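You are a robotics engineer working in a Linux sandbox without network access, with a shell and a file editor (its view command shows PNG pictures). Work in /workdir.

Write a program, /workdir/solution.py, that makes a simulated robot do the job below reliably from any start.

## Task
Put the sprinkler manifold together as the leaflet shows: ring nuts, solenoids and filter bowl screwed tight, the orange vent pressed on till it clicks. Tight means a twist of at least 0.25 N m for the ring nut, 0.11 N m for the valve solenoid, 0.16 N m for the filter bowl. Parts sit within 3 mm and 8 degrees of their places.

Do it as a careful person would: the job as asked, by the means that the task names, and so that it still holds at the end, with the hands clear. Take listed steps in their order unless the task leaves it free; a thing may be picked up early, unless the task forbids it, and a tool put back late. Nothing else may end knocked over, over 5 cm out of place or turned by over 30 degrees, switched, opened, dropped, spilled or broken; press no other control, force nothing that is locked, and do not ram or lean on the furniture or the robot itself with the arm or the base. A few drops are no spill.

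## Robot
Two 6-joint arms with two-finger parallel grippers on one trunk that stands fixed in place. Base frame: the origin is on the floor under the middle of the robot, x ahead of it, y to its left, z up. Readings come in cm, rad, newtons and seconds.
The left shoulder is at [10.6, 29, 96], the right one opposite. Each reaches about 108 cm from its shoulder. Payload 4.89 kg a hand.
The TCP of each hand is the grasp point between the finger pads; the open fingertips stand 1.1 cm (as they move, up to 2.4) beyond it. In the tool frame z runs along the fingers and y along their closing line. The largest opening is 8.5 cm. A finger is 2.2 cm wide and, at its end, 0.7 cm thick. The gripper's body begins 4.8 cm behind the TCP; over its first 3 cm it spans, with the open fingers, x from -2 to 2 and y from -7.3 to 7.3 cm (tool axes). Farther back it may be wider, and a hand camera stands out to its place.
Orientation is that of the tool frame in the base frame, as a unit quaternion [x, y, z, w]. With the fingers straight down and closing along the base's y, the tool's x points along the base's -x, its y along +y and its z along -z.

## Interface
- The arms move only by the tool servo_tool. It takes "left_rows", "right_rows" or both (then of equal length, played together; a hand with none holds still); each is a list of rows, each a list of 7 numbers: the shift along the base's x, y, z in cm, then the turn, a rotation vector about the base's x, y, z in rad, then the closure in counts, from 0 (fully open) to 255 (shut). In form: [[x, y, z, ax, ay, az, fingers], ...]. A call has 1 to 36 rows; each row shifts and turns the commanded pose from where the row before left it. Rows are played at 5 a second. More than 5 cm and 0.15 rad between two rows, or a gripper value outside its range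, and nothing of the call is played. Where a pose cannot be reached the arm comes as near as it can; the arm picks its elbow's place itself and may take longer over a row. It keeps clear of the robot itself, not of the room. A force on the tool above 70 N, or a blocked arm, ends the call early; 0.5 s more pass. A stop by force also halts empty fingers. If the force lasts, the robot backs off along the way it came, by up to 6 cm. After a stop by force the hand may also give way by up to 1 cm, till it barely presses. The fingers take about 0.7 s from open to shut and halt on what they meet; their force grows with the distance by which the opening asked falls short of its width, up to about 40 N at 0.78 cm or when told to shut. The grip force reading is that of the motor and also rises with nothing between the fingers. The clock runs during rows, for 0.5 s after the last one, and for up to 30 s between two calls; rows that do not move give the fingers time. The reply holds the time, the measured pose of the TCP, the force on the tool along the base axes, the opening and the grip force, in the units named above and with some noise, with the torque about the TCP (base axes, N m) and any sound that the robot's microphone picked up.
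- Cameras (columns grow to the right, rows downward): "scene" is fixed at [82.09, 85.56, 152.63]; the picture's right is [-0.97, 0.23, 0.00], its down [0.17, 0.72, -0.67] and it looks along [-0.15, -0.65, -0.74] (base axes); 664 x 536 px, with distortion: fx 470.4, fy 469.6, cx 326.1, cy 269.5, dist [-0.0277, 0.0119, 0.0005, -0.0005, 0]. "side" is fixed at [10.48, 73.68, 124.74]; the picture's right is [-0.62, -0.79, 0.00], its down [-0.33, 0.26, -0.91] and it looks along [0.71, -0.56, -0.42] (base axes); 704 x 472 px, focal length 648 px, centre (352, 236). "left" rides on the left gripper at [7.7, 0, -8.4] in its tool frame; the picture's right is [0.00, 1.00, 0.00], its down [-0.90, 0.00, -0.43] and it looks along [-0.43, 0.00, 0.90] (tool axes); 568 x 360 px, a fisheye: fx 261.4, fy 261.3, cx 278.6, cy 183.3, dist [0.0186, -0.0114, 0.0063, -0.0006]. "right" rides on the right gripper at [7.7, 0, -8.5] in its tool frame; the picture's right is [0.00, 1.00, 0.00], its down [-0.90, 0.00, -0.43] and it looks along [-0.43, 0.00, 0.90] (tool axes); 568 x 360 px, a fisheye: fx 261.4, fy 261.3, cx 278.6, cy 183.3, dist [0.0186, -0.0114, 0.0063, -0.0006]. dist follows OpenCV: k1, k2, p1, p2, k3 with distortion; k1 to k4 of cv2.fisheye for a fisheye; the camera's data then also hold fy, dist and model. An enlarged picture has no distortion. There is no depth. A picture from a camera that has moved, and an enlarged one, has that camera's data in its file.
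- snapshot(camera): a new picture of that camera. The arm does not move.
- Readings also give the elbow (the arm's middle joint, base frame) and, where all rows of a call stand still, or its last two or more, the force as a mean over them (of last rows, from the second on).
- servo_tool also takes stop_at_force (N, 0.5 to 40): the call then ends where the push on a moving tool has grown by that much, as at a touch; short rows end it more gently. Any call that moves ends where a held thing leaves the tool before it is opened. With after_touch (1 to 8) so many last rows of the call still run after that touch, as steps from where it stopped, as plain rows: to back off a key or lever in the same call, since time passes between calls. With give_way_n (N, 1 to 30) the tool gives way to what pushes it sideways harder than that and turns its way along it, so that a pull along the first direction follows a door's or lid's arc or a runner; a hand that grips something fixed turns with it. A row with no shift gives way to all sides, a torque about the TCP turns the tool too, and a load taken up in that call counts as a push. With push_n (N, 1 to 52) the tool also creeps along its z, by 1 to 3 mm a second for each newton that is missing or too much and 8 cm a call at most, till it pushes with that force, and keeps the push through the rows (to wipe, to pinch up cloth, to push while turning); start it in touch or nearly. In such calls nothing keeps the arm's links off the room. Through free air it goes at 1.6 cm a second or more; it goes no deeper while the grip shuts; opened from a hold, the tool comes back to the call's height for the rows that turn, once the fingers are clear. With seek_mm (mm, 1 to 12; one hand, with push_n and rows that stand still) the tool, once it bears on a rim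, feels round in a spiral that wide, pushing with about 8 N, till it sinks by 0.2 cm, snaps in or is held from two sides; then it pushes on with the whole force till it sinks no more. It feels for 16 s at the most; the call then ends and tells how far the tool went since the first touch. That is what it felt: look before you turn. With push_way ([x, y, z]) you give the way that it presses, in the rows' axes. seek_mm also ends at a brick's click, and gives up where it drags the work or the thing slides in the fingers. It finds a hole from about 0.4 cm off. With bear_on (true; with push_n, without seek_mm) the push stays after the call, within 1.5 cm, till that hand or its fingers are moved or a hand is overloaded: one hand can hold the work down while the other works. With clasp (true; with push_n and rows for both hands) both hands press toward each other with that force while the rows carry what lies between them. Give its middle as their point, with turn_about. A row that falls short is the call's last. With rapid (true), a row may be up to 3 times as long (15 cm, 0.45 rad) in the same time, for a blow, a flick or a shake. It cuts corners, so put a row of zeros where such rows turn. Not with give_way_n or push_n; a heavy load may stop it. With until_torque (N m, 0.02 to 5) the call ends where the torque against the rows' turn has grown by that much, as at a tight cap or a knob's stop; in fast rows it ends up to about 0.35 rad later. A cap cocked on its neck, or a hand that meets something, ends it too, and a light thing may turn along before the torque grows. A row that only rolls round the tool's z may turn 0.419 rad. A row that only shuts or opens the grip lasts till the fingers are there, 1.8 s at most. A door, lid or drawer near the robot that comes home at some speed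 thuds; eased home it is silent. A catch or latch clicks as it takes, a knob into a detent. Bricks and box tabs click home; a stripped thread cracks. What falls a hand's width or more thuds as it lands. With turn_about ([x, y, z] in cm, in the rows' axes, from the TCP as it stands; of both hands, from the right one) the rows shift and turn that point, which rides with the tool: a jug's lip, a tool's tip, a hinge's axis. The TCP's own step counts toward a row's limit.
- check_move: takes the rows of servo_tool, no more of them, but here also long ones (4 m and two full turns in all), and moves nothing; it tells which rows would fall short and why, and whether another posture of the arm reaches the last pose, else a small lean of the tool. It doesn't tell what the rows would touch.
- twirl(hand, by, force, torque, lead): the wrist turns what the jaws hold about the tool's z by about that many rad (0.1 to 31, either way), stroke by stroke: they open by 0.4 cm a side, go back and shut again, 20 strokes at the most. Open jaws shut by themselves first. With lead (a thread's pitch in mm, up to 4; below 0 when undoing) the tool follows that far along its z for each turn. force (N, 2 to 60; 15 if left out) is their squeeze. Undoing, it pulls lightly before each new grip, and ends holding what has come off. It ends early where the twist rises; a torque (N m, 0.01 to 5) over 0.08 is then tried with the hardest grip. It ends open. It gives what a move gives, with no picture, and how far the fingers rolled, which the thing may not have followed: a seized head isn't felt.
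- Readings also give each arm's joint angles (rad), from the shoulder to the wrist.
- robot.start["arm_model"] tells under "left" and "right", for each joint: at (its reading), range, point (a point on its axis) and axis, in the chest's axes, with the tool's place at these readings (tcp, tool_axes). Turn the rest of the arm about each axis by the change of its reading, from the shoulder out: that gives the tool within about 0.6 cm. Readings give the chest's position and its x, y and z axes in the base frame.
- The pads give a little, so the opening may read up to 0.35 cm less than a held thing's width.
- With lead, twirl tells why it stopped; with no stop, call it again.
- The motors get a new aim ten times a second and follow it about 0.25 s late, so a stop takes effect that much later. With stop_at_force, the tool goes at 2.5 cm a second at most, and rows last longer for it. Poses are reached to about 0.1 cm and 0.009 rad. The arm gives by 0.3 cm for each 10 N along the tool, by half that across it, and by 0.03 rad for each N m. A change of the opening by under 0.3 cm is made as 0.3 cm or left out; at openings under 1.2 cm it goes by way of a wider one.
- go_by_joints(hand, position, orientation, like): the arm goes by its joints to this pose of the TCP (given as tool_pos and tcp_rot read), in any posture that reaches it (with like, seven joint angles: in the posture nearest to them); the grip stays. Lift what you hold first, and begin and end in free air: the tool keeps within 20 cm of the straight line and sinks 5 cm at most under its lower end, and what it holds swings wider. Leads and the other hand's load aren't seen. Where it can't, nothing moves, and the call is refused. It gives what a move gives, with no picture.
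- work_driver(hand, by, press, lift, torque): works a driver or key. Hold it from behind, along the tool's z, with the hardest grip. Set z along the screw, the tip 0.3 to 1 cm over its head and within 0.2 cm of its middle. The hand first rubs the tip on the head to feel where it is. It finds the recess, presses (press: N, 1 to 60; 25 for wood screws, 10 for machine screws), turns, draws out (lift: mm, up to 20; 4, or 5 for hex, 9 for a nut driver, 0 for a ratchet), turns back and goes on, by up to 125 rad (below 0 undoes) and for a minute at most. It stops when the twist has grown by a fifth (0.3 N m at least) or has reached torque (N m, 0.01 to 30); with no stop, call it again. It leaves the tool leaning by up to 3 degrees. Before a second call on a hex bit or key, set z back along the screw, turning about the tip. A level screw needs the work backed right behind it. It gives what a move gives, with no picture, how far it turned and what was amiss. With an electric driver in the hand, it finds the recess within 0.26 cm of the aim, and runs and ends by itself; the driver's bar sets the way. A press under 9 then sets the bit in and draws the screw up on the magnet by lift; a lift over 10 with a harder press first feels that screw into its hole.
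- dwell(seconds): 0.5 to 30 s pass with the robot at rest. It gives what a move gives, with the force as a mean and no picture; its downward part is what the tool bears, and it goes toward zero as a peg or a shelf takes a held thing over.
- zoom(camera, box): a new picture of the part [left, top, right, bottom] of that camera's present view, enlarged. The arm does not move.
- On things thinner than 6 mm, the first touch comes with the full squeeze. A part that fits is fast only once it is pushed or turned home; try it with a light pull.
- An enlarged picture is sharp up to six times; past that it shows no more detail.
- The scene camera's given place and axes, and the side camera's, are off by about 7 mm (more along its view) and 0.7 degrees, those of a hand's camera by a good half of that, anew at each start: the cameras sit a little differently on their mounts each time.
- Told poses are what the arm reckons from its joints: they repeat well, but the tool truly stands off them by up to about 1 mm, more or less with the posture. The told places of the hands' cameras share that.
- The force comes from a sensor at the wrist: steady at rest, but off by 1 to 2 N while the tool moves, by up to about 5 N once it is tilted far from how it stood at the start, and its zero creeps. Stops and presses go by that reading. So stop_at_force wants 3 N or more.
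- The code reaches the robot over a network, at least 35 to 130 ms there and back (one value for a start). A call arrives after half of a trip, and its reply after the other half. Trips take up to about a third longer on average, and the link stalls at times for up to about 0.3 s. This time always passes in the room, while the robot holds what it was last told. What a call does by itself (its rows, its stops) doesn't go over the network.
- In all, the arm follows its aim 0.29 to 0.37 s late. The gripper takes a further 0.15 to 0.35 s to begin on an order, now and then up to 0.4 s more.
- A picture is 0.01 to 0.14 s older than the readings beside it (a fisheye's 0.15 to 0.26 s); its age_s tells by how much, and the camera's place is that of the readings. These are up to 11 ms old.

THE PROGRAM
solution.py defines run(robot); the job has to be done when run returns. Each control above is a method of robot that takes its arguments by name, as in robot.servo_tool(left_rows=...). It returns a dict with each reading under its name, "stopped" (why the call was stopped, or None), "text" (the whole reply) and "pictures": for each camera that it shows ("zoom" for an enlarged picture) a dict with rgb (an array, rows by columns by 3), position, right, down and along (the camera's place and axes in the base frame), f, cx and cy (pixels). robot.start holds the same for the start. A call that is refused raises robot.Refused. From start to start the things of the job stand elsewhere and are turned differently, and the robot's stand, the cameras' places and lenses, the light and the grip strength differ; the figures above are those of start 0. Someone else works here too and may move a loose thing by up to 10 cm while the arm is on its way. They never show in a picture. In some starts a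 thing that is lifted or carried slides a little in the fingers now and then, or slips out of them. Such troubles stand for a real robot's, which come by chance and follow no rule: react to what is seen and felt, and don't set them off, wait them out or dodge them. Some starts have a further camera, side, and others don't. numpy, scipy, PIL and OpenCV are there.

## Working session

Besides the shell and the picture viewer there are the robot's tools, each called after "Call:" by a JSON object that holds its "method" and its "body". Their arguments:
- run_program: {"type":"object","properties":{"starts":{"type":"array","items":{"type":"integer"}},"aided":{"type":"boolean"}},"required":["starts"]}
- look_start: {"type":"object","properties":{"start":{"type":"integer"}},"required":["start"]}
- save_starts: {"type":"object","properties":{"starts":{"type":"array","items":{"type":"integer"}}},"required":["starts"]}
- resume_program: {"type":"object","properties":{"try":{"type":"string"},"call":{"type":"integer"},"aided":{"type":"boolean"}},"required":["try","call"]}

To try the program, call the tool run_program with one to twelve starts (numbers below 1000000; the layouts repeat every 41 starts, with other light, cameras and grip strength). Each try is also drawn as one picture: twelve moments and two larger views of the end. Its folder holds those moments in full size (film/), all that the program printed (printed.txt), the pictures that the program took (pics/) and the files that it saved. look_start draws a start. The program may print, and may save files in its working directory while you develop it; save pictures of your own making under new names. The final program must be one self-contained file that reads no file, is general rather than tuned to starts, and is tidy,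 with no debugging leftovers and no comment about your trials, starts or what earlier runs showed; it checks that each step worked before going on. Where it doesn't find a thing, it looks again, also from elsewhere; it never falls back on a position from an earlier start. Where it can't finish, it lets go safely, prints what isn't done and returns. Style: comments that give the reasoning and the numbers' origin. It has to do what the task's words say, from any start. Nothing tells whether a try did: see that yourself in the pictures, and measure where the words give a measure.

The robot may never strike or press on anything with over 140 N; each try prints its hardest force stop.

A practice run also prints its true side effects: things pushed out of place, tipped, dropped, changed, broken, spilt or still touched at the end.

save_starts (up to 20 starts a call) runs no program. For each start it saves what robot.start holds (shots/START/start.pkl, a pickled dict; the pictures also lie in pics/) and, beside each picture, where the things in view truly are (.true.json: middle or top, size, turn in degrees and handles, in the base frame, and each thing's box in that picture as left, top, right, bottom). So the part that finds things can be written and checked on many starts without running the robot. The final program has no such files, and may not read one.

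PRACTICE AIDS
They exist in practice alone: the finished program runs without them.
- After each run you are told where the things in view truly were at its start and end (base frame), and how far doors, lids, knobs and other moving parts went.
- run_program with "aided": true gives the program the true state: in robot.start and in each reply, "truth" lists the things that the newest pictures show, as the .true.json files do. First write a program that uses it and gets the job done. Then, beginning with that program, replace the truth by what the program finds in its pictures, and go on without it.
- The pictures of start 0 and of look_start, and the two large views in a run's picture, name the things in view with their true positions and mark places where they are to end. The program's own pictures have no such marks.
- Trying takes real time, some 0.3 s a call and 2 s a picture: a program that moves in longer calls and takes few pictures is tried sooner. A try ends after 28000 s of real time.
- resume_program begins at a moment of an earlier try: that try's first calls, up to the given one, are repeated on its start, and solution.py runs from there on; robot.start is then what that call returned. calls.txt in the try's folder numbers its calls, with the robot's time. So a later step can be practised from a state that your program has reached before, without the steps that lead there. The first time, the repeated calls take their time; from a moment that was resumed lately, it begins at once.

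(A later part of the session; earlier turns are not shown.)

```bash
cd /workdir; ls; wc -l src/*; cat dev/build.sh; cat src/a_shapes.py
```

```text
__pycache__
dev
mont.py
pics
runs
shots
show_truth.py
solution.py
src
start0
tmp
  293 src/a_shapes.py
  277 src/b_vision.py
  219 src/c_bench.py
  267 src/d_arm.py
 1056 total
#!/bin/bash
cd /workdir; cat src/[a-z]_*.py "$@" > solution.py; python3 -m py_compile solution.py
"""Puts the sprinkler manifold together as its leaflet shows.

Every part is a solid of revolution, so its pose is a middle and an axis. The hand cameras
find it by laying its known shape over their pictures. The left hand, which reaches all seats
with its fingers straight down, does the fitting; a part that lies on its side or out of that
hand's reach is first stood up where it can be taken from above. Each step is checked, and
whatever has moved, slid or fallen is looked for again.

Units are cm, rad, N and N m. Shapes and colours were measured in the cameras' pictures.
"""
import functools
import itertools
from dataclasses import dataclass

import cv2
import numpy as np
from scipy.spatial.transform import Rotation

UP = np.array([0.0, 0.0, 1.0])


class Setback(Exception):
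    """A step did not work; the part is looked for and tried again."""


# ---------------------------------------------------------------- geometry

def unit(v):
    v = np.asarray(v, float)
    return v / np.maximum(np.linalg.norm(v, axis=-1, keepdims=True), 1e-12)


def dot(a, b):
    return (a * b).sum(-1)


def turn(vector):
    """The rotation matrix of a rotation vector, or of each in a list."""
    return Rotation.from_rotvec(vector).as_matrix()


def turn_between(old, new):
    """The rotation vector, in base axes, from one orientation to another."""
    return Rotation.from_matrix(new @ np.swapaxes(old, -1, -2)).as_rotvec()


def spin(angle):
    """A turn about the vertical."""
    return turn(np.multiply.outer(angle, UP))


def frame(axis, toward=(1.0, 0.013, 0.007)):
    """Axes (as columns) with z along `axis` and x as near to `toward` as can be."""
    z = unit(axis)
    y = unit(np.cross(z, toward))
    return np.stack([np.cross(y, z), y, z], -1)


def angle_between(a, b):
    return np.arccos(np.clip(dot(unit(a), unit(b)), -1, 1))


def carried(points, at, axes):
    """Points of a body in the base frame, for one pose of it or for many."""
    return points @ np.swapaxes(axes, -1, -2) + at[..., None, :]


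def circle(count):
    """Evenly spread level directions."""
    return spin(np.arange(count) * 2 * np.pi / count)[:, :, 0]


class Lathe:
    """A solid of revolution; its outline of (radius, height) runs up the outside."""

    CELL, BORDER = 0.025, 0.6

    def __init__(self, outline, at=(0, 0, 0), axis=UP):
        self.outline = np.array(outline, float)
        self.at, self.axes = np.array(at, float), frame(axis)
        self.corner = np.array([0, self.outline[:, 1].min() - self.BORDER])
        corners = np.round((self.outline - self.corner) / self.CELL).astype(np.int32)
        solid = np.zeros(corners.max(0)[::-1] + int(self.BORDER / self.CELL), np.uint8)
        cv2.fillPoly(solid, [corners], 1)
        self.table = self.CELL * (cv2.distanceTransform(1 - solid, cv2.DIST_L2, 5)
                                  - cv2.distanceTransform(solid, cv2.DIST_L2, 5))

    def distance(self, points):
        """Signed distance from the surface (below 0 inside); it levels off at BORDER."""
        local = (points - self.at) @ self.axes
        column = np.hypot(local[..., 0], local[..., 1]) / self.CELL + 0.5
        row = (local[..., 2] - self.corner[1]) / self.CELL + 0.5
        rows, columns = self.table.shape
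        return self.table[row.clip(0, rows - 1).astype(int), column.clip(0, columns - 1).astype(int)]

    def edges(self, eye, step):
        """Points and tangents on the rims, and on the flanks' silhouettes as seen from `eye`."""
        eye = (eye - self.at) @ self.axes
        points, tangents = [], []
        for (r, z), (r2, z2) in zip(self.outline, np.roll(self.outline, -1, 0)):
            if r > 0:
                out = circle(max(12, int(2 * np.pi * r / step)))
                points.append(r * out + z * UP)
                tangents.append(np.cross(UP, out))
            if z2 - z > step and min(r, r2) > 0:
                slope = (r2 - r) / (z2 - z)
                grazing = (r + slope * (eye[2] - z)) / max(np.hypot(*eye[:2]), 1e-6)
                if abs(grazing) < 1:
                    rise = np.arange(step / 2, z2 - z, step)[:, None]
                    for sign in (-1, 1):
                        out = spin(np.arctan2(eye[1], eye[0]) + sign * np.arccos(grazing))[:, 0]
                        points.append((r + slope * rise) * out + (z + rise) * UP)
                        tangents.append(np.tile(unit(slope * out + UP), (len(rise), 1)))
        return np.vstack(points) @ self.axes.T + self.at, np.vstack(tangents) @ self.axes.T

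    def skin(self):
        """Points all over the surface, close enough to leave no hole in the height map."""
        ends = zip(self.outline, np.roll(self.outline, -1, 0))
        rings = np.vstack([np.linspace(a, b, int(np.linalg.norm(b - a) / 0.13) + 2) for a, b in ends])
        points = np.vstack([r * circle(int(48 * r) + 1) + z * UP for r, z in rings])
        return points @ self.axes.T + self.at


def rod(radius, low, high):
    return [(0, low), (radius, low), (radius, high), (0, high)]


# ---------------------------------------------------------------- the things of the job

@dataclass(eq=False)
class Kind:
    """One kind of part. Its own heights count from its underside, seat heights from the bench."""

    name: str
    outline: list      # (radius, height)
    paint: list        # (from this height on, colour)
    holds: list        # (height, width) of places where fingers get a grip; the first is the best
    seats: list        # (x, y) on the manifold
    rim: float         # its underside may first touch something at this height
    rest: float        # and comes to rest here when it is put on
    home: float        # and ends here
    pitch: float = 0   # of its thread, in mm
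    tight: float = 0   # the twist that the task asks for

    def __post_init__(self):
        self.radius, self.height = np.max(self.outline, 0)
        self.solid = Lathe(np.array(self.outline) - [0, self.height / 2])

    def hoops(self):
        """Points round its rims, on which alone it can rest."""
        return np.vstack([r * circle(12) + z * UP for r, z in self.solid.outline if r > 0])

    def area(self):
        """Of its outline, as a mean over the ways to look at it."""
        return self.dots[2][:, :160].sum(1).mean()

    def dots(self):
        """What it looks like from each tenth degree off its axis: points, colour and area.

        160 points lie on the surface in sight. 60 more form a halo just outside of it, where
        its colours must not show; they bear the number after the last colour.
        """
        random = np.random.default_rng(0)
        size = np.hypot(self.radius, self.height / 2) + 0.4
        points, colours, areas = [], [], []
        for angle in np.radians(np.arange(0, 181, 10)):
            sight = turn([0, angle, 0])
            starts = random.uniform(-size, size, (2500, 2)) @ sight[:, :2].T
            rays = starts[:, None] + np.arange(-size, size, 0.06)[:, None] * sight[:, 2]
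            distance = self.solid.distance(rays)
            miss = distance.min(1)
            met = rays[np.arange(len(rays)), np.maximum(distance, 0).argmin(1)]
            on, halo = met[miss <= 0], met[(miss > 0.06) & (miss < 0.36)]
            share = (2 * size) ** 2 / len(rays)
            areas.append(np.r_[[share * len(on) / 160] * 160, [share * len(halo) / 60] * 60])
            on, halo = np.resize(on, (160, 3)), np.resize(halo, (60, 3))
            band = np.searchsorted([z for z, _ in self.paint[1:]], on[:, 2] + self.height / 2)
            points.append(np.r_[on, halo])
            colours.append(np.r_[band, [len(self.paint)] * 60])
        return np.array(points, np.float32), np.array(colours), np.array(areas)


@dataclass(eq=False)
class Part:
    kind: Kind
    middle: np.ndarray
    axis: np.ndarray   # from its underside to its top

    @property
    def skin(self):
        return self.kind.solid.skin @ frame(self.axis).T + self.middle


VALVES, PORTS = [(0, -2.4), (9, -2.4)], [(0, 4.2), (9, 4.2)]
FILTER_HEAD, VENT_POST = [(-9, -2.4)], [(-9, 4.2)]

DIAPHRAGM = Kind(
    "diaphragm", [(0, 0), (1.85, 0), (1.85, 0.3), (0.5, 0.3), (0.5, 1.85), (0.35, 2), (0, 2)],
    [(0, "maroon"), (0.36, "white")], [(1.5, 1.0), (0.15, 3.7)], VALVES, 6.0, 5.1, 5.1)
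SPRING = Kind(
    "spring", [(0.6, 0), (0.8, 0), (0.8, 2.2), (0.6, 2.2)],
    [(0, "steel")], [(1.6, 1.6), (1.1, 1.6)], VALVES, 7.1, 5.45, 5.45)
BONNET = Kind(
    "bonnet", [(0, 0), (1.9, 0), (1.9, 0.7), (2.35, 0.7), (2.35, 1), (1.5, 1), (1.5, 2.6),
               (1.3, 2.8), (0, 2.8)],
    [(0, "green")], [(2.2, 3.0), (0.85, 4.7)], VALVES, 7.7, 5.5, 5.5)
NUT = Kind(
    "ring nut", [(2.45, 0), (2.87, 0), (2.87, 1.5), (2.78, 1.8), (1.62, 1.8), (1.62, 1.5), (2.45, 1.5)],
    [(0, "grey")], [(1.2, 5.8)], VALVES, 8.3, 5.8, 5.2, pitch=3, tight=0.25)
SOLENOID = Kind(
    "solenoid", [(0, 0), (0.55, 0), (0.7, 0.15), (0.7, 1), (1.28, 1), (1.28, 3), (1.28, 3.5),
                 (1.28, 4.2), (1.08, 4.4), (0.27, 4.4), (0.27, 4.8), (0, 4.8)],
    [(0, "black"), (3, "yellow"), (3.5, "black"), (4.45, "brass")], [(3.3, 2.6), (2.4, 2.6)],
    PORTS, 5.8, 5.4, 5.0, pitch=2, tight=0.11)
SCREEN = Kind(
    "filter screen", [(0, 0), (0.98, 0), (1.1, 0.12), (1.1, 0.8), (1, 0.8), (1, 5), (1.1, 5), (1.1, 5.68),
                      (0.98, 5.8), (0, 5.8)],
    [(0, "red"), (0.82, "mesh"), (4.98, "red")], [(4.6, 2.2), (2.9, 2.2), (1.7, 2.2)],
    FILTER_HEAD, 6.0, 5.0, 5.0)
BOWL = Kind(
    "filter bowl", [(1.83, 0), (2.12, 0), (2.12, 1.6), (1.86, 1.6), (1.86, 6.3), (1.45, 6.7), (0, 6.7),
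                    (0, 5.5), (1.45, 1.5)],
    [(0, "blue")], [(4.9, 3.75), (3.5, 3.75)], FILTER_HEAD, 10.8, 5.65, 5.05, pitch=3, tight=0.16)
VENT = Kind(
    "air vent", [(0.8, 0), (1.27, 0), (1.27, 2.1), (1.46, 2.1), (1.46, 2.8), (1.05, 3.2), (0, 3.2),
                 (0, 2.1), (0.8, 2.1)],
    [(0, "orange")], [(2.3, 2.9)], VENT_POST, 7.0, 5.1, 5.0)
LEAFLET_ORDER = [DIAPHRAGM, SPRING, BONNET, NUT, SOLENOID, SCREEN, BOWL, VENT]

# The bare manifold, about the middle of its base's underside, with x along the main pipe.
BASE_SIZE = np.array([27.0, 15.0, 2.0])
MANIFOLD_BODY = (
    [Lathe([(0, 2), (2.4, 2), (2.4, 6.2), (2, 6.2), (2, 5.1), (0, 5.1)], (x, y, 0)) for x, y in VALVES]
    + [Lathe([(0, 2), (1.2, 2), (1.2, 6), (0.75, 6), (0.75, 5), (0, 5)], (x, y, 0)) for x, y in PORTS]
    + [Lathe([(0, 2), (2, 2), (2, 5), (1.7, 5), (1.7, 6.2), (1.15, 6.2), (1.15, 5), (0, 5)], (x, y, 0))
       for x, y in FILTER_HEAD]
    + [Lathe([(0, 2), (1.2, 2), (1.2, 5), (0.75, 5), (0.75, 6.85), (0.6, 7), (0, 7)], (x, y, 0))
       for x, y in VENT_POST]
    + [Lathe(rod(1.1, -7.1, y), (x, 0, 3.4), (0, 1, 0)) for x, y in VALVES]
    + [Lathe(rod(0.8, -2.4, y), (x, 0, 3.4), (0, 1, 0)) for x, y in PORTS + VENT_POST]
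    + [Lathe([(0, -13.3), (1.6, -13.3), (1.6, -11.7), (1.3, -11.7), (1.3, 12), (1.6, 12), (1.6, 13.4),
              (0, 13.4)], (0, -2.4, 3.4), (1, 1e-9, 0))])
# Spots on it, seen from above, whose colours tell where it stands and which way round.
MANIFOLD_MARKS = {
    "black": np.vstack([np.r_[seat, 6] + radius * circle(count) for seats, radius, count in (
        (VALVES, 1.9, 10), (FILTER_HEAD, 1.4, 8), (PORTS, 0.8, 6)) for seat in seats]
        + [[(x, y, 4.2) for x, _ in VALVES for y in (-6.5, -5.5)],
           [(x, y, 4.2) for x, _ in PORTS + VENT_POST for y in (1, 2)]]),
    "brass": np.array([(-12.5, y, 4.7) for y in (-3.2, -2.4, -1.6)] + [(-9, 4.2, 6.7)]),
    "white": np.array([(x, y, 4.6) for x in (-6, -3.2, 3.2, 5.9, 12.7) for y in (-2.9, -1.9)]),
    "wood": np.array([(x, y, 2) for x in (-12.5, -4.5, 4.5, 12.5) for y in (1.5, 4, 6.5)]),
}

LEAFLET_SIZE, LEAFLET_LEAN = (43.0, 30.3), np.radians(30)

# The gripper (a Robotiq 2F-85). Its fingertips swing forward as they shut.
WIDEST = 8.52
CAMERA_AT = np.array([7.7, 0, -8.45])
CAMERA_LEAN = 0.445   # of its line of sight, from the tool's z toward the fingers
CAMERA_AXES = turn([0, -CAMERA_LEAN, 0]) @ spin(np.pi / 2)


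def fingertip(gap):
    """How far the fingertips stand beyond the TCP."""
    return np.interp(gap, [0, 1.8, 2.85, 3.85, 5.25, 6.85, WIDEST], [2.38, 2.39, 2.36, 2.26, 2.03, 1.65, 1.08])


def finger_boxes(gap):
    """Pad, its carrier, the joint behind it and the links, as (x, y, z) ranges in the tool frame."""
    y, z = gap / 2, fingertip(gap)
    boxes = [(1.1, 0.75, z - 3.75, z), (0.8, 1.35, z - 3.75, z - 1.1), (1.4, 2.4, z - 4.6, z - 3.4),
             (2.0, 3.2, z - 6.2, z - 4.4), (2.0, 5 - 0.45 * y, -9.5, z - 6.2)]
    return [((-half, half), (side * y, side * (y + thick)), (back, front))
            for half, thick, back, front in boxes for side in (-1, 1)]


# The palm, the camera on its strut and the plug opposite.
BODY_BOXES = [((-3, 3), (-4.3, 4.3), (-8, -6.3)), ((-3.8, 3.8), (-3.8, 3.8), (-19, -8)),
              ((3.8, 9.8), (-1.7, 1.7), (-12, -7.6)), ((-6, -3.8), (-2, 2), (-13, -8.5))]


@functools.cache
def hand_points(gap):
    """Points on the hand's boxes, closest together on the pads, which go between things."""
    points = []
    for i, box in enumerate(finger_boxes(gap) + BODY_BOXES):
        step = 0.75 if i < 2 else 2.6
        points += itertools.product(*[np.linspace(a, b, int(abs(b - a) / step + 1.99)) for a, b in box])
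    return np.array(points, np.float32)
```

```bash
cd /workdir; cat src/b_vision.py
```

```text
# ---------------------------------------------------------------- seeing

# Colours as log(red/green), log(blue/green) and log(brightness), each less that of the bench's
# wood in the same camera, which takes out its cast and gain: the mean, then the spread.
COLOURS = [
    ("wood", (0.0, 0.0, -0.1), (0.04, 0.07, 0.4)),
    ("board", (0.12, -0.03, -0.45), (0.04, 0.07, 0.35)),
    ("maroon", (0.52, 0.22, -0.55), (0.1, 0.07, 0.4)),
    ("red", (0.9, 0.16, -0.6), (0.19, 0.13, 0.45)),
    ("orange", (0.47, -0.48, -0.6), (0.11, 0.2, 0.55)),
    ("orange", (0.2, -0.1, 0.07), (0.05, 0.12, 0.15)),   # washed out where the light falls on it
    ("yellow", (0.0, -0.9, -0.3), (0.09, 0.3, 0.4)),
    ("brass", (0.08, -0.55, -0.6), (0.1, 0.25, 0.55)),
    ("green", (-0.77, -0.13, -0.6), (0.17, 0.11, 0.45)),
    ("blue", (-0.62, 0.77, -0.6), (0.17, 0.1, 0.55)),
    ("grey", (-0.18, 0.33, -0.15), (0.055, 0.07, 0.4)),
    ("black", (-0.13, 0.3, -1.05), (0.07, 0.08, 0.35)),
    ("white", (-0.12, 0.27, 0.2), (0.07, 0.07, 0.3)),
    ("steel", (-0.12, 0.28, -0.15), (0.08, 0.09, 0.4)),
    ("mesh", (-0.12, 0.28, -0.2), (0.07, 0.08, 0.35)),
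    ("mesh", (0.01, 0.11, -0.62), (0.045, 0.04, 0.2)),   # where it mirrors the bench
]


def tones(rgb):
    """The three numbers by which colours are told apart; the 8 calms the grain of dark pixels."""
    log = np.log(cv2.GaussianBlur(rgb.astype(np.float32), (0, 0), 0.7) + 8)
    return np.dstack([log[..., 0] - log[..., 1], log[..., 2] - log[..., 1], log.mean(-1)])


class Camera:
    """What is learnt about a hand's camera: how it truly sits, and how it shows the bench's wood."""

    def __init__(self):
        self.error = np.zeros(6)   # shift and turn from its told place, in its own axes
        self.wood = None


class View:
    """An enlarged picture, which is a pinhole view, taken with the fingers open by `gap`."""

    def __init__(self, picture, camera, gap):
        self.rgb, self.camera, self.gap = picture["rgb"], camera, gap
        self.size = np.array(self.rgb.shape[1::-1])
        self.focal = picture["f"]
        self.centre = np.array([picture["cx"], picture["cy"]]) - 0.5
        self.told_at = np.array(picture["position"], float)
        self.told_axes = frame(picture["along"], picture["right"])
        self.tones = tones(self.rgb)
        self.matches = {}

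        # `clear` is where the picture shows the room: not its border, nor the own fingers, whose
        # place in it is 7 mm uncertain until the camera's error is known.
        self.clear = np.pad(self.rgb[3:-3, 3:-3].max(-1) > 3, 3)
        tool_axes = self.told_axes @ CAMERA_AXES.T
        for box in finger_boxes(gap) + BODY_BOXES[:1]:
            corners = np.array(list(itertools.product(*box)))
            corners += (0.12 if camera.error.any() else 0.7) * np.sign(corners - corners.mean(0))
            self.hide((corners - CAMERA_AT) @ tool_axes.T + self.told_at)

    def place(self, error=None):
        error = self.camera.error if error is None else error
        return self.told_at + self.told_axes @ error[:3], self.told_axes @ turn(error[3:])

    def project(self, points, error=None):
        at, axes = self.place(error)
        local = (points - at) @ axes
        return local[..., :2] / np.maximum(local[..., 2:], 0.3) * self.focal + self.centre

    def on_level(self, pixels, height):
        at, axes = self.place()
        rays = np.c_[(pixels - self.centre) / self.focal, np.ones(len(pixels))] @ axes.T
        return at + rays * (height - at[2]) / rays[:, 2:]

    def pick(self, pixels):
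        """Row and column of these pixels; those outside the picture go to its border."""
        pixels = (pixels + 0.5).clip(0, self.size - 1).astype(np.int32)
        return pixels[..., 1], pixels[..., 0]

    def hide(self, corners):
        """Leaves out of account what lies within the outline of these points."""
        at, axes = self.place()
        pixels = self.project(corners[(corners - at) @ axes[:, 2] > 0.3]).clip(-2e4, 2e4).astype(np.int32)
        if len(pixels):
            cv2.fillConvexPoly(self.clear.view(np.uint8), cv2.convexHull(pixels), 0)
            self.matches = {}

    def likelihoods(self):
        """The log of each colour's likelihood, per pixel."""
        channels, result = cv2.split(self.tones - self.camera.wood), {}
        for name, means, spreads in COLOURS:
            value = -0.5 * sum(((channel - mean) / spread) ** 2 for channel, mean, spread in zip(channels, means, spreads))
            result[name] = np.maximum(value - float(np.log(spreads).sum()), result.get(name, -99))
        return result

    def match(self, colour):
        """Per pixel, from 1 (surely this colour) to -1 (surely not); 0 where hidden.

        A colour has to beat the two woods and a flat chance of anything else. The parts' other
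        colours, many of them near alike, count against it only where they fit far better.
        """
        if colour not in self.matches:
            rival = np.float32(-1)
            for name, value in self.likelihoods.items():
                if name != colour:
                    rival = np.maximum(rival, value - (0 if name in ("wood", "board") else 3.5))
            self.matches[colour] = ((self.likelihoods[colour] - rival) / 2.5).clip(-1, 1) * self.clear
        return self.matches[colour]

    def layers(self, kind):
        """The matches of a kind's colours, and last the penalty for those colours in its halo."""
        own = [self.match(colour) for _, colour in kind.paint]
        return np.array(own + [-np.maximum(np.max(own, 0), 0)])

    def light(self):
        return cv2.GaussianBlur((self.rgb.astype(np.float32) / 255) ** 1.3, (0, 0), 0.8)

    def nearest_edges(self, pixels, normals, span):
        """For each pixel the offset along its normal to a near, strong edge, and its strength."""
        steps = np.arange(-span - 1, span + 1.1, 0.5)
        along = normals[:, None, None, ::-1] * [-1, 1] * np.array([-3, -1.5, 0, 1.5, 3])[:, None]
        grid = pixels[:, None, None] + normals[:, None, None] * steps[:, None, None] + along
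        grid = grid.astype(np.float32).reshape(len(pixels), -1, 2)
        profile = cv2.remap(self.light, grid, None, cv2.INTER_LINEAR, borderMode=cv2.BORDER_REPLICATE)
        profile = profile.reshape(len(pixels), -1, 5, 3).mean(2)
        # Contrast relative to the light there, so that edges on black parts count as well.
        slope = np.linalg.norm(profile[:, 2:] - profile[:, :-2], axis=-1)
        slope *= 2.5 / (profile.mean((1, 2))[:, None] + 0.01) ** 0.75
        before, here, after, steps = slope[:, :-2], slope[:, 1:-1], slope[:, 2:], steps[2:-2]
        peaks = here * (here >= after) * (here > before)
        best = np.arange(len(pixels)), (np.sqrt(peaks) * np.exp(-(steps / span) ** 2)).argmax(1)
        bend = np.minimum(before - 2 * here + after, -1e-6)[best]
        return steps[best[1]] + (0.25 * (before - after)[best] / bend).clip(-0.5, 0.5), peaks[best]


def colour_scores(kind, middles, axes, views, layers):
    """For many poses at once: the area (cm2) that the pictures confirm, and the area in sight."""
    points, colours, areas = kind.dots
    confirmed, in_sight = 0, 0
    for view, layer in zip(views, layers):
        sight = unit(middles - view.place()[0])
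        index = np.round(np.degrees(angle_between(axes, sight)) / 10).astype(int)
        spots = middles[:, None] + points[index] @ frame(axes, sight).transpose(0, 2, 1)
        rows, columns = view.pick(view.project(spots))
        confirmed += dot(layer[colours[index], rows, columns], areas[index])
        in_sight += dot(view.clear[rows, columns] * (colours[index] < len(kind.paint)), areas[index])
    return confirmed, in_sight


def colour_quality(part, views):
    """The share of the part's colours that is where it should be, from -1 to 1."""
    layers = [view.layers(part.kind) for view in views]
    confirmed, in_sight = colour_scores(part.kind, part.middle[None], part.axis[None], views, layers)
    return confirmed[0] / max(in_sight[0], 1.0)


def search_colours(kind, views, middle, axes, reach, lean, penalty, random):
    """The few poses that explain the pictures' colours best, by a random search that narrows.

    One search begins from each of `axes`; those that are weak or repeat a better one are given
    up along the way. `reach` and `lean` are the first steps' size, and `penalty` rates poses by
    what else is known.
    """
    layers = [view.layers(kind) for view in views]
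    middles = np.tile(middle, (len(axes), 1))
    for stage in range(16):
        count, tries = len(axes), max(30, 400 // len(axes))
        steps = random.normal(size=(2, count, tries, 3)) * random.uniform(0.2, 1, (2, count, tries, 1))
        steps[:, :, 0] = 0
        middles = (middles[:, None] + steps[0] * max(reach * 0.78 ** stage, 0.04)).reshape(-1, 3)
        axes = unit(axes[:, None] + steps[1] * max(lean * 0.82 ** stage, 0.03)).reshape(-1, 3)
        scores = colour_scores(kind, middles, axes, views, layers)[0] / (kind.area * len(views))
        scores -= penalty(kind, middles, axes)
        best = scores.reshape(count, tries).argmax(1) + tries * np.arange(count)
        best = best[np.argsort(-scores[best])]
        if stage >= 4:
            repeats = np.tril(angle_between(axes[best, None], axes[best]) < 0.25, -1).any(1)
            best = best[~repeats][:max(4, count * 3 // 4)]
        middles, axes = middles[best], axes[best]
        if stage == 4:   # outlines are much the same end for end
            middles, axes = np.r_[middles, middles[:3]], np.r_[axes, -axes[:3]]
    return [Part(kind, middle, axis) for middle, axis in zip(middles, axes)]


SIGHT_STEPS = np.r_[0.06, 0.1, 0.15, np.arange(0.22, 1.2, 0.12), np.arange(1.3, 9, 0.3)]


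def fit_edges(solids, pose, start, spread, views, spans, step, covers=()):
    """Moves a body till its edges lie on those in the pictures.

    `pose(x, view)` gives the body's origin and axes and the camera's error for the numbers x,
    which are expected within `spread` of `start`. Edges are sought within each of `spans` (cm)
    in turn. `covers` are other solids, in the base frame, that may hide some of them.
    Returns x and the share of the edges in sight that were met, within 0.4 mm or 0.7 pixels.
    """
    x, firmness, found = np.array(start, float), 1 / np.square(spread), []

    def misses(x):
        parts = []
        for view, points, targets, normals in found:
            origin, axes, error = pose(x, view)
            parts.append(dot(view.project(points @ axes.T + origin, error) - targets, normals))
        return np.concatenate(parts)

    for span in spans:
        found, trust, slack = [], [], []
        for view in views:
            origin, axes, error = pose(x, view)
            camera = view.place(error)[0]
            eye = (camera - origin) @ axes
            points, tangents = map(np.vstack, zip(*[solid.edges(eye, step) for solid in solids]))
            seen = view.clear[view.pick(view.project(points @ axes.T + origin, error))]
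            for solid, in_base in [(s, False) for s in solids] + [(s, True) for s in covers]:
                rays = points[seen, None] + unit(eye - points[seen])[:, None] * SIGHT_STEPS[:, None]
                seen[seen] = solid.distance(rays @ axes.T + origin if in_base else rays).min(1) > -0.045
            if seen.sum() < 8:
                continue
            spots, tangents = points[seen] @ axes.T + origin, tangents[seen] @ axes.T
            pixels = view.project(spots, error)
            normals = unit(view.project(spots + 0.01 * tangents, error) - pixels)[:, ::-1] * [1, -1]
            scale = view.focal / np.linalg.norm(spots - camera, axis=1).mean()
            offsets, strengths = view.nearest_edges(pixels, normals, max(2.5, span * scale))
            found.append((view, points[seen], pixels + normals * offsets[:, None], normals / scale))
            trust.append(np.minimum(1, strengths / 0.12) * (strengths > 0.04))
            slack += [max(0.04, 0.7 / scale)] * len(pixels)
        if not found:
            return x, 0.0
        trust = np.concatenate(trust)
        for narrowing in (2, 4, 6):
            miss = misses(x)
            slopes = np.array([(misses(x + nudge) - miss) / 1e-4 for nudge in 1e-4 * np.eye(len(x))]).T
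            # Neighbouring points err together, so each counts as good to 1 mm only.
            weights = trust / (1 + (miss * narrowing / span) ** 2) ** 2 / 0.1 ** 2
            x = x - np.linalg.solve(slopes.T @ (slopes * weights[:, None]) + np.diag(firmness),
                                    slopes.T @ (weights * miss) + firmness * (x - start))
    return x, float(np.mean(trust * (np.abs(misses(x)) < slack)))


def fit_part(part, views, spread=(0.3, 0.3, 0.3, 0.15, 0.15), toward=(1.0, 0.013, 0.007), covers=()):
    """Refines a pose by edges; `spread` is the doubt in shift and lean along the part's own axes."""
    axes = frame(part.axis, toward)

    def pose(x, view):
        return part.middle + axes @ x[:3], axes @ turn([x[3], x[4], 0]), view.camera.error

    x, quality = fit_edges([part.kind.solid], pose, np.zeros(5), spread, views,
                           (0.25, 0.18, 0.12, 0.08), 0.15, covers)
    middle, axes, _ = pose(x, views[0])
    return Part(part.kind, middle, axes[:, 2]), quality


# Directions to begin a search from when nothing is known of a part's axis.
ALL_WAYS = unit(np.vstack([[UP, -UP], circle(10), circle(5) + 1.1 * UP, circle(5) - 1.1 * UP]))


def best_pose(guesses, views, penalty, covers=()):
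    """Refines guesses at a part's pose by edges; returns the best, and its edges' and colours' match.

    Colours hardly tell a part's ends apart, nor a small lean, and edges lock on to whatever is
    near. So the best guess is tried again the other way up, upright and leaning to four sides.
    """
    def tried(guess):
        lean = 0.002 if guess.axis is UP else 0.15
        part, edges = fit_part(guess, views, (0.3, 0.3, 0.3, lean, lean), covers=covers)
        colours = colour_quality(part, views)
        doubt = penalty(part.kind, part.middle[None], part.axis[None])[0]
        return edges + colours - doubt, part, edges, colours

    results = [tried(guess) for guess in guesses]
    part = max(results, key=lambda result: result[0])[1]
    axes = [-part.axis, *unit(part.axis + 0.17 * circle(4) @ frame(part.axis).T)] + [UP] * bool(abs(part.axis[2]) > 0.8)
    results += [tried(Part(part.kind, part.middle, axis)) for axis in axes]
    return max(results, key=lambda result: result[0])[1:]
```

```bash
cd /workdir; cat src/c_bench.py
```

```text
# ---------------------------------------------------------------- the bench and what is on it

def disc(radius):
    size = 2 * round(radius / Bench.CELL) + 1
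    return cv2.getStructuringElement(cv2.MORPH_ELLIPSE, (size, size))


class Bench:
    """What is known of the workplace, and a height map of it to keep the hands clear."""

    CELL = 0.2
    LOW, HIGH = np.array([36.0, -60.0]), np.array([126.0, 94.0])   # all that the arms reach of it
    BOARD, HOLDER = 1.2, 2.1   # heights of the parts boards, and of the pegs and rings on them

    def __init__(self):
        self.level = 74.0   # a workbench's height, till it is measured
        self.cells = np.dstack(np.meshgrid(*map(np.arange, self.LOW, self.HIGH, [self.CELL] * 2), indexing="ij"))
        self.fixed = np.full(self.cells.shape[:2], self.level + 12, np.float32)   # unseen, so keep high
        self.boards = np.zeros(self.fixed.shape, bool)
        self.open = np.zeros(self.fixed.shape)   # how far it is to the leaflet, the rag or an edge
        self.origin, self.yaw = None, 0.0                 # of the manifold
        self.leaflet = None                               # the middle of its foot, and its axes
        self.fitted = []                                  # (kind, seat) of what is on it
        self.loose = []
        self.update()

    def cell(self, points):
        index = ((points[..., :2] - self.LOW) / self.CELL + 0.5).clip(0, np.array(self.fixed.shape) - 1)
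        index = index.astype(np.int32)
        return index[..., 0], index[..., 1]

    def on_manifold(self, points):
        return np.asarray(points) @ spin(self.yaw).T + self.origin

    def over_manifold(self, points, margin=0.0):
        local = (points[..., :2] - self.origin[:2]) @ spin(self.yaw)[:2, :2]
        return (np.abs(local) < BASE_SIZE[:2] / 2 + margin).all(-1)

    def seated(self, kind, seat, height):
        """Such a part upright on its seat, with its underside at this height."""
        return Part(kind, self.on_manifold([*seat, height + kind.height / 2]), UP)

    def manifold_solids(self):
        return MANIFOLD_BODY + [Lathe(kind.outline, (*seat, kind.home)) for kind, seat in self.fitted]

    def update(self):
        """Draws the height map anew, in three copies that make things wider by different margins."""
        heights = self.fixed.copy()
        if self.origin is not None:
            heights[self.over_manifold(self.cells)] = self.origin[2] + BASE_SIZE[2]
            skin = self.on_manifold(np.vstack([solid.skin for solid in self.manifold_solids()]))
            np.maximum.at(heights, self.cell(skin), skin[:, 2])
        self.bears = cv2.dilate(heights, disc(0.6))
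        self.floor = cv2.erode(np.where(self.boards, self.BOARD, 0).astype(np.float32), disc(0.6)) + self.level
        for part in self.loose:
            np.maximum.at(heights, self.cell(part.skin), part.skin[:, 2])
        self.heights = heights
        self.near, self.roomy, self.wide = (cv2.dilate(heights, disc(margin)) for margin in (0.2, 0.8, 2.4))

    def unrest(self, kind, middles, axes):
        """A penalty for poses that float or sink into the bench; small ones for the unusual."""
        points = carried(kind.hoops, middles, frame(axes))
        off = np.maximum(self.headroom(points, self.bears), -self.headroom(points, self.floor))
        return 0.4 * np.maximum(off - 0.15, 0) + 0.15 * (axes[:, 2] < -0.8) + 0.06 * (axes[:, 2] < 0.9995)

    def headroom(self, points, heights):
        """How far the lowest of each set of points is above the height map."""
        return (points[..., 2] - heights[self.cell(points)]).min(-1)

    def commonest_tone(self, views):
        """The tone of the bench's wood: it covers most of the plane that lies before the robot."""
        plane = np.array(list(itertools.product(np.arange(62, 100, 0.5), np.arange(-35, 65, 0.5), [self.level])))
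        pixels = [view.pick(view.project(plane)) for view in views]
        samples = np.vstack([view.tones[pixel][view.clear[pixel]] for view, pixel in zip(views, pixels)])
        tone = np.median(samples, 0)
        for width in (0.1, 0.07, 0.05, 0.05):
            tone = np.median(samples[np.linalg.norm((samples - tone)[:, :2], axis=1) < width], 0)
        return tone

    def pixels(self, view, height):
        """Where a picture shows each cell of a level plane."""
        return view.pick(view.project(np.dstack([self.cells, np.full(self.fixed.shape, height)])))

    def plan(self, views, colour, height):
        """A colour's match on a level plane, as a map; the mean of the views that show each cell."""
        total, count = 0, 0
        for view in views:
            pixels = self.pixels(view, height)
            total, count = total + view.match(colour)[pixels], count + view.clear[pixels]
        return np.float32(total / np.maximum(count, 1)), count > 0

    def find_manifold(self, views):
        """Tries every place and turn for the colours of its marks; returns how well they match."""
        maps = {colour: cv2.blur(self.plan(views, colour, self.level + marks[:, 2].mean())[0], (5, 5))
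                for colour, marks in MANIFOLD_MARKS.items()}
        black = cv2.blur(np.maximum(maps["black"], 0), (75, 75))[::4, ::4]
        places = self.cells[::4, ::4][black > 0.04]
        best = -1.0
        for yaw in np.radians(np.arange(0, 360, 4)) if len(places) else []:
            scores = sum(weight * maps[colour][self.cell(places[:, None] + (marks @ spin(yaw).T)[:, :2])].mean(1)
                         for weight, (colour, marks) in zip((0.55, 0.15, 0.15, 0.15), MANIFOLD_MARKS.items()))
            if scores.max() > best:
                best, self.origin, self.yaw = scores.max(), np.r_[places[scores.argmax()], self.level], yaw
        return best

    def fit_manifold(self, views, spread, spans, covers=()):
        """Refines the manifold's place by edges; `spread` is the doubt in shift, level and turn."""
        def pose(x, view):
            return x[:3], spin(x[3]), view.camera.error

        x, quality = fit_edges(self.manifold_solids(), pose, np.r_[self.origin, self.yaw],
                               np.array(spread)[[0, 0, 1, 2]], views, spans, 0.25, covers)
        return x[:3], x[3], quality

    def map_fixtures(self, views):
        """Enters the bench's front edge, the boards with their holders, and the larger clutter."""
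        def without_specks(mask, radius):
            return cv2.morphologyEx(np.uint8(mask), cv2.MORPH_OPEN, disc(radius))

        wood, seen = self.plan(views, "wood", self.level)
        self.fixed[:] = self.level
        boards = np.zeros(self.fixed.shape, np.uint8)
        brown = without_specks(self.plan(views, "board", self.level + self.BOARD)[0] > 0, 0.6)
        for outline in cv2.findContours(brown, cv2.RETR_EXTERNAL, cv2.CHAIN_APPROX_NONE)[0]:
            if cv2.contourArea(outline) * self.CELL ** 2 > 200:   # a board has 528 cm2
                cv2.fillConvexPoly(boards, cv2.boxPoints(cv2.minAreaRect(outline)).round().astype(np.int32), 1)
        pale = without_specks(self.plan(views, "wood", self.level + self.HOLDER)[0] > 0, 0.2)
        holders = cv2.morphologyEx(pale & cv2.erode(boards, disc(2)), cv2.MORPH_CLOSE, disc(1))
        self.boards = boards > 0
        self.fixed[self.boards] += self.BOARD
        self.fixed[holders > 0] = self.level + self.HOLDER

        # No part is 7 cm across, so any larger patch that is not wood is clutter. Its height is
        # not seen; a heap that rises 2 in 1 from its outline covers the rag, which is 14 cm high.
        clutter = without_specks((wood <= 0) & (boards == 0) & ~self.over_manifold(self.cells, 0.5), 3.5)
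        clutter[:, :20] = clutter[:, -20:] = clutter[-60:] = 1
        clutter = cv2.morphologyEx(clutter, cv2.MORPH_CLOSE, disc(3))
        front = np.argmax((wood > 0).sum(1) > 0.5 * np.maximum(seen.sum(1), 100))
        clutter[:front] = 1
        self.open = cv2.distanceTransform(1 - clutter, cv2.DIST_L2, 5) * self.CELL
        clutter[:front] = 0
        self.fixed += np.minimum(2 * self.CELL * cv2.distanceTransform(clutter, cv2.DIST_L2, 5), 15)
        self.fixed[:max(front - round(2 / self.CELL), 0)] = 0

        foot, axes = self.leaflet
        behind, along = np.moveaxis((self.cells - foot[:2]) @ axes[:2, :2], -1, 0)
        slope = ((behind + 0.7) / np.tan(LEAFLET_LEAN)).clip(0, LEAFLET_SIZE[1])
        under = (slope > 0) & (np.abs(along) < LEAFLET_SIZE[0] / 2 + 1.5)
        self.fixed[under] = self.level + slope[under]
        self.open[under] = 0

    def find_leaflet(self, views):
        """Finds the leaflet's foot: a straight line with paper behind it, and wood before and beside it."""
        wood, paper = (cv2.blur(self.plan(views, colour, self.level)[0], (3, 3)) for colour in ("wood", "grey"))
        half = LEAFLET_SIZE[0] / 2
        sheet = np.array(list(itertools.product((0.3, 0.6, 1.5, 3), np.linspace(0.5 - half, half - 0.5, 15))))
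        around = np.array(list(itertools.product((-0.4, -1.2), np.linspace(-half, half, 15)))
                          + list(itertools.product((0, 0.5, 1), (-half - 2, -half - 1, half + 1, half + 2))))
        places = self.cells[::2, ::5][self.cells[::2, 0, 0] > self.origin[0] + 8, 30:-30].reshape(-1, 1, 2)
        best = -np.inf
        for axes in spin(np.radians(np.arange(-36, 37, 1.5))):
            scores = (wood[self.cell(places + around @ axes[:2, :2].T)].mean(1)
                      + paper[self.cell(places + sheet @ axes[:2, :2].T)].mean(1))
            if scores.max() > best:
                best, self.leaflet = scores.max(), (np.r_[places[scores.argmax(), 0], self.level], axes)

    def hide_leaflet(self, view):
        """Its pictures of the parts must not be taken for parts."""
        foot, axes = self.leaflet
        half, top = LEAFLET_SIZE[0] / 2 + 1, LEAFLET_SIZE[1] * turn([0, LEAFLET_LEAN, 0])[:, 2]
        grid = [share * top + [-0.4, side, 0] for share in np.linspace(0, 1, 5) for side in (-half, 0, half)]
        view.hide(np.array(grid) @ axes.T + foot)

    def find_parts(self, views, random):
        """All the loose parts that these wide pictures show, the surest first."""
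        found = []
        for kind in LEAFLET_ORDER:
            for near in self.likely_places(kind, views):
                showing = [view for view in views if view.clear[view.pick(view.project(near))]]
                if not showing:
                    continue
                part = search_colours(kind, showing, near, ALL_WAYS, 0.9, 0.45, self.unrest, random)[0]
                quality = colour_quality(part, showing)
                if quality > 0.25:
                    found.append((quality * kind.area ** 0.5, quality, part))
        # Where two readings take up the same room, the one that explains more stands.
        parts = []
        for _, quality, part in sorted(found, key=lambda entry: -entry[0]):
            if not any(overlap(part, other) for _, other in parts):
                parts.append((quality, part))
        return sorted(parts, key=lambda entry: -entry[0])

    def likely_places(self, kind, views):
        """A few places where all pictures agree on a small patch of the part's main colour."""
        size = np.sqrt(kind.area) / self.CELL
        heights = self.level + np.arange(1, kind.height + self.BOARD, 1.4)
        responses = []
        for height in heights:
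            own = self.plan(views, kind.paint[0][1], height)[0].clip(0, 1) * ~self.over_manifold(self.cells)
            responses.append(cv2.GaussianBlur(own, (0, 0), 0.3 * size) - cv2.GaussianBlur(own, (0, 0), 0.9 * size))
        response, layer = np.max(responses, 0) * (self.open > 0.8), np.argmax(responses, 0)
        for _ in range(len(kind.seats) + 3):
            peak = np.unravel_index(response.argmax(), response.shape)
            if response[peak] < 0.06:
                return
            yield np.r_[self.cells[peak], (heights[layer[peak]] + self.level + 2) / 2]
            cv2.circle(response, peak[::-1], int(0.9 * size), 0, -1)


def overlap(a, b):
    """Whether a good share of one part lies within the other's outer bounds."""
    def share(a, b):
        local = (a.skin[::7] - b.middle) @ frame(b.axis)
        return np.mean((np.hypot(local[:, 0], local[:, 1]) < b.kind.radius + 0.2)
                       & (np.abs(local[:, 2]) < b.kind.height / 2 + 0.2))

    return np.linalg.norm(a.middle - b.middle) < 7 and max(share(a, b), share(b, a)) > 0.3
```

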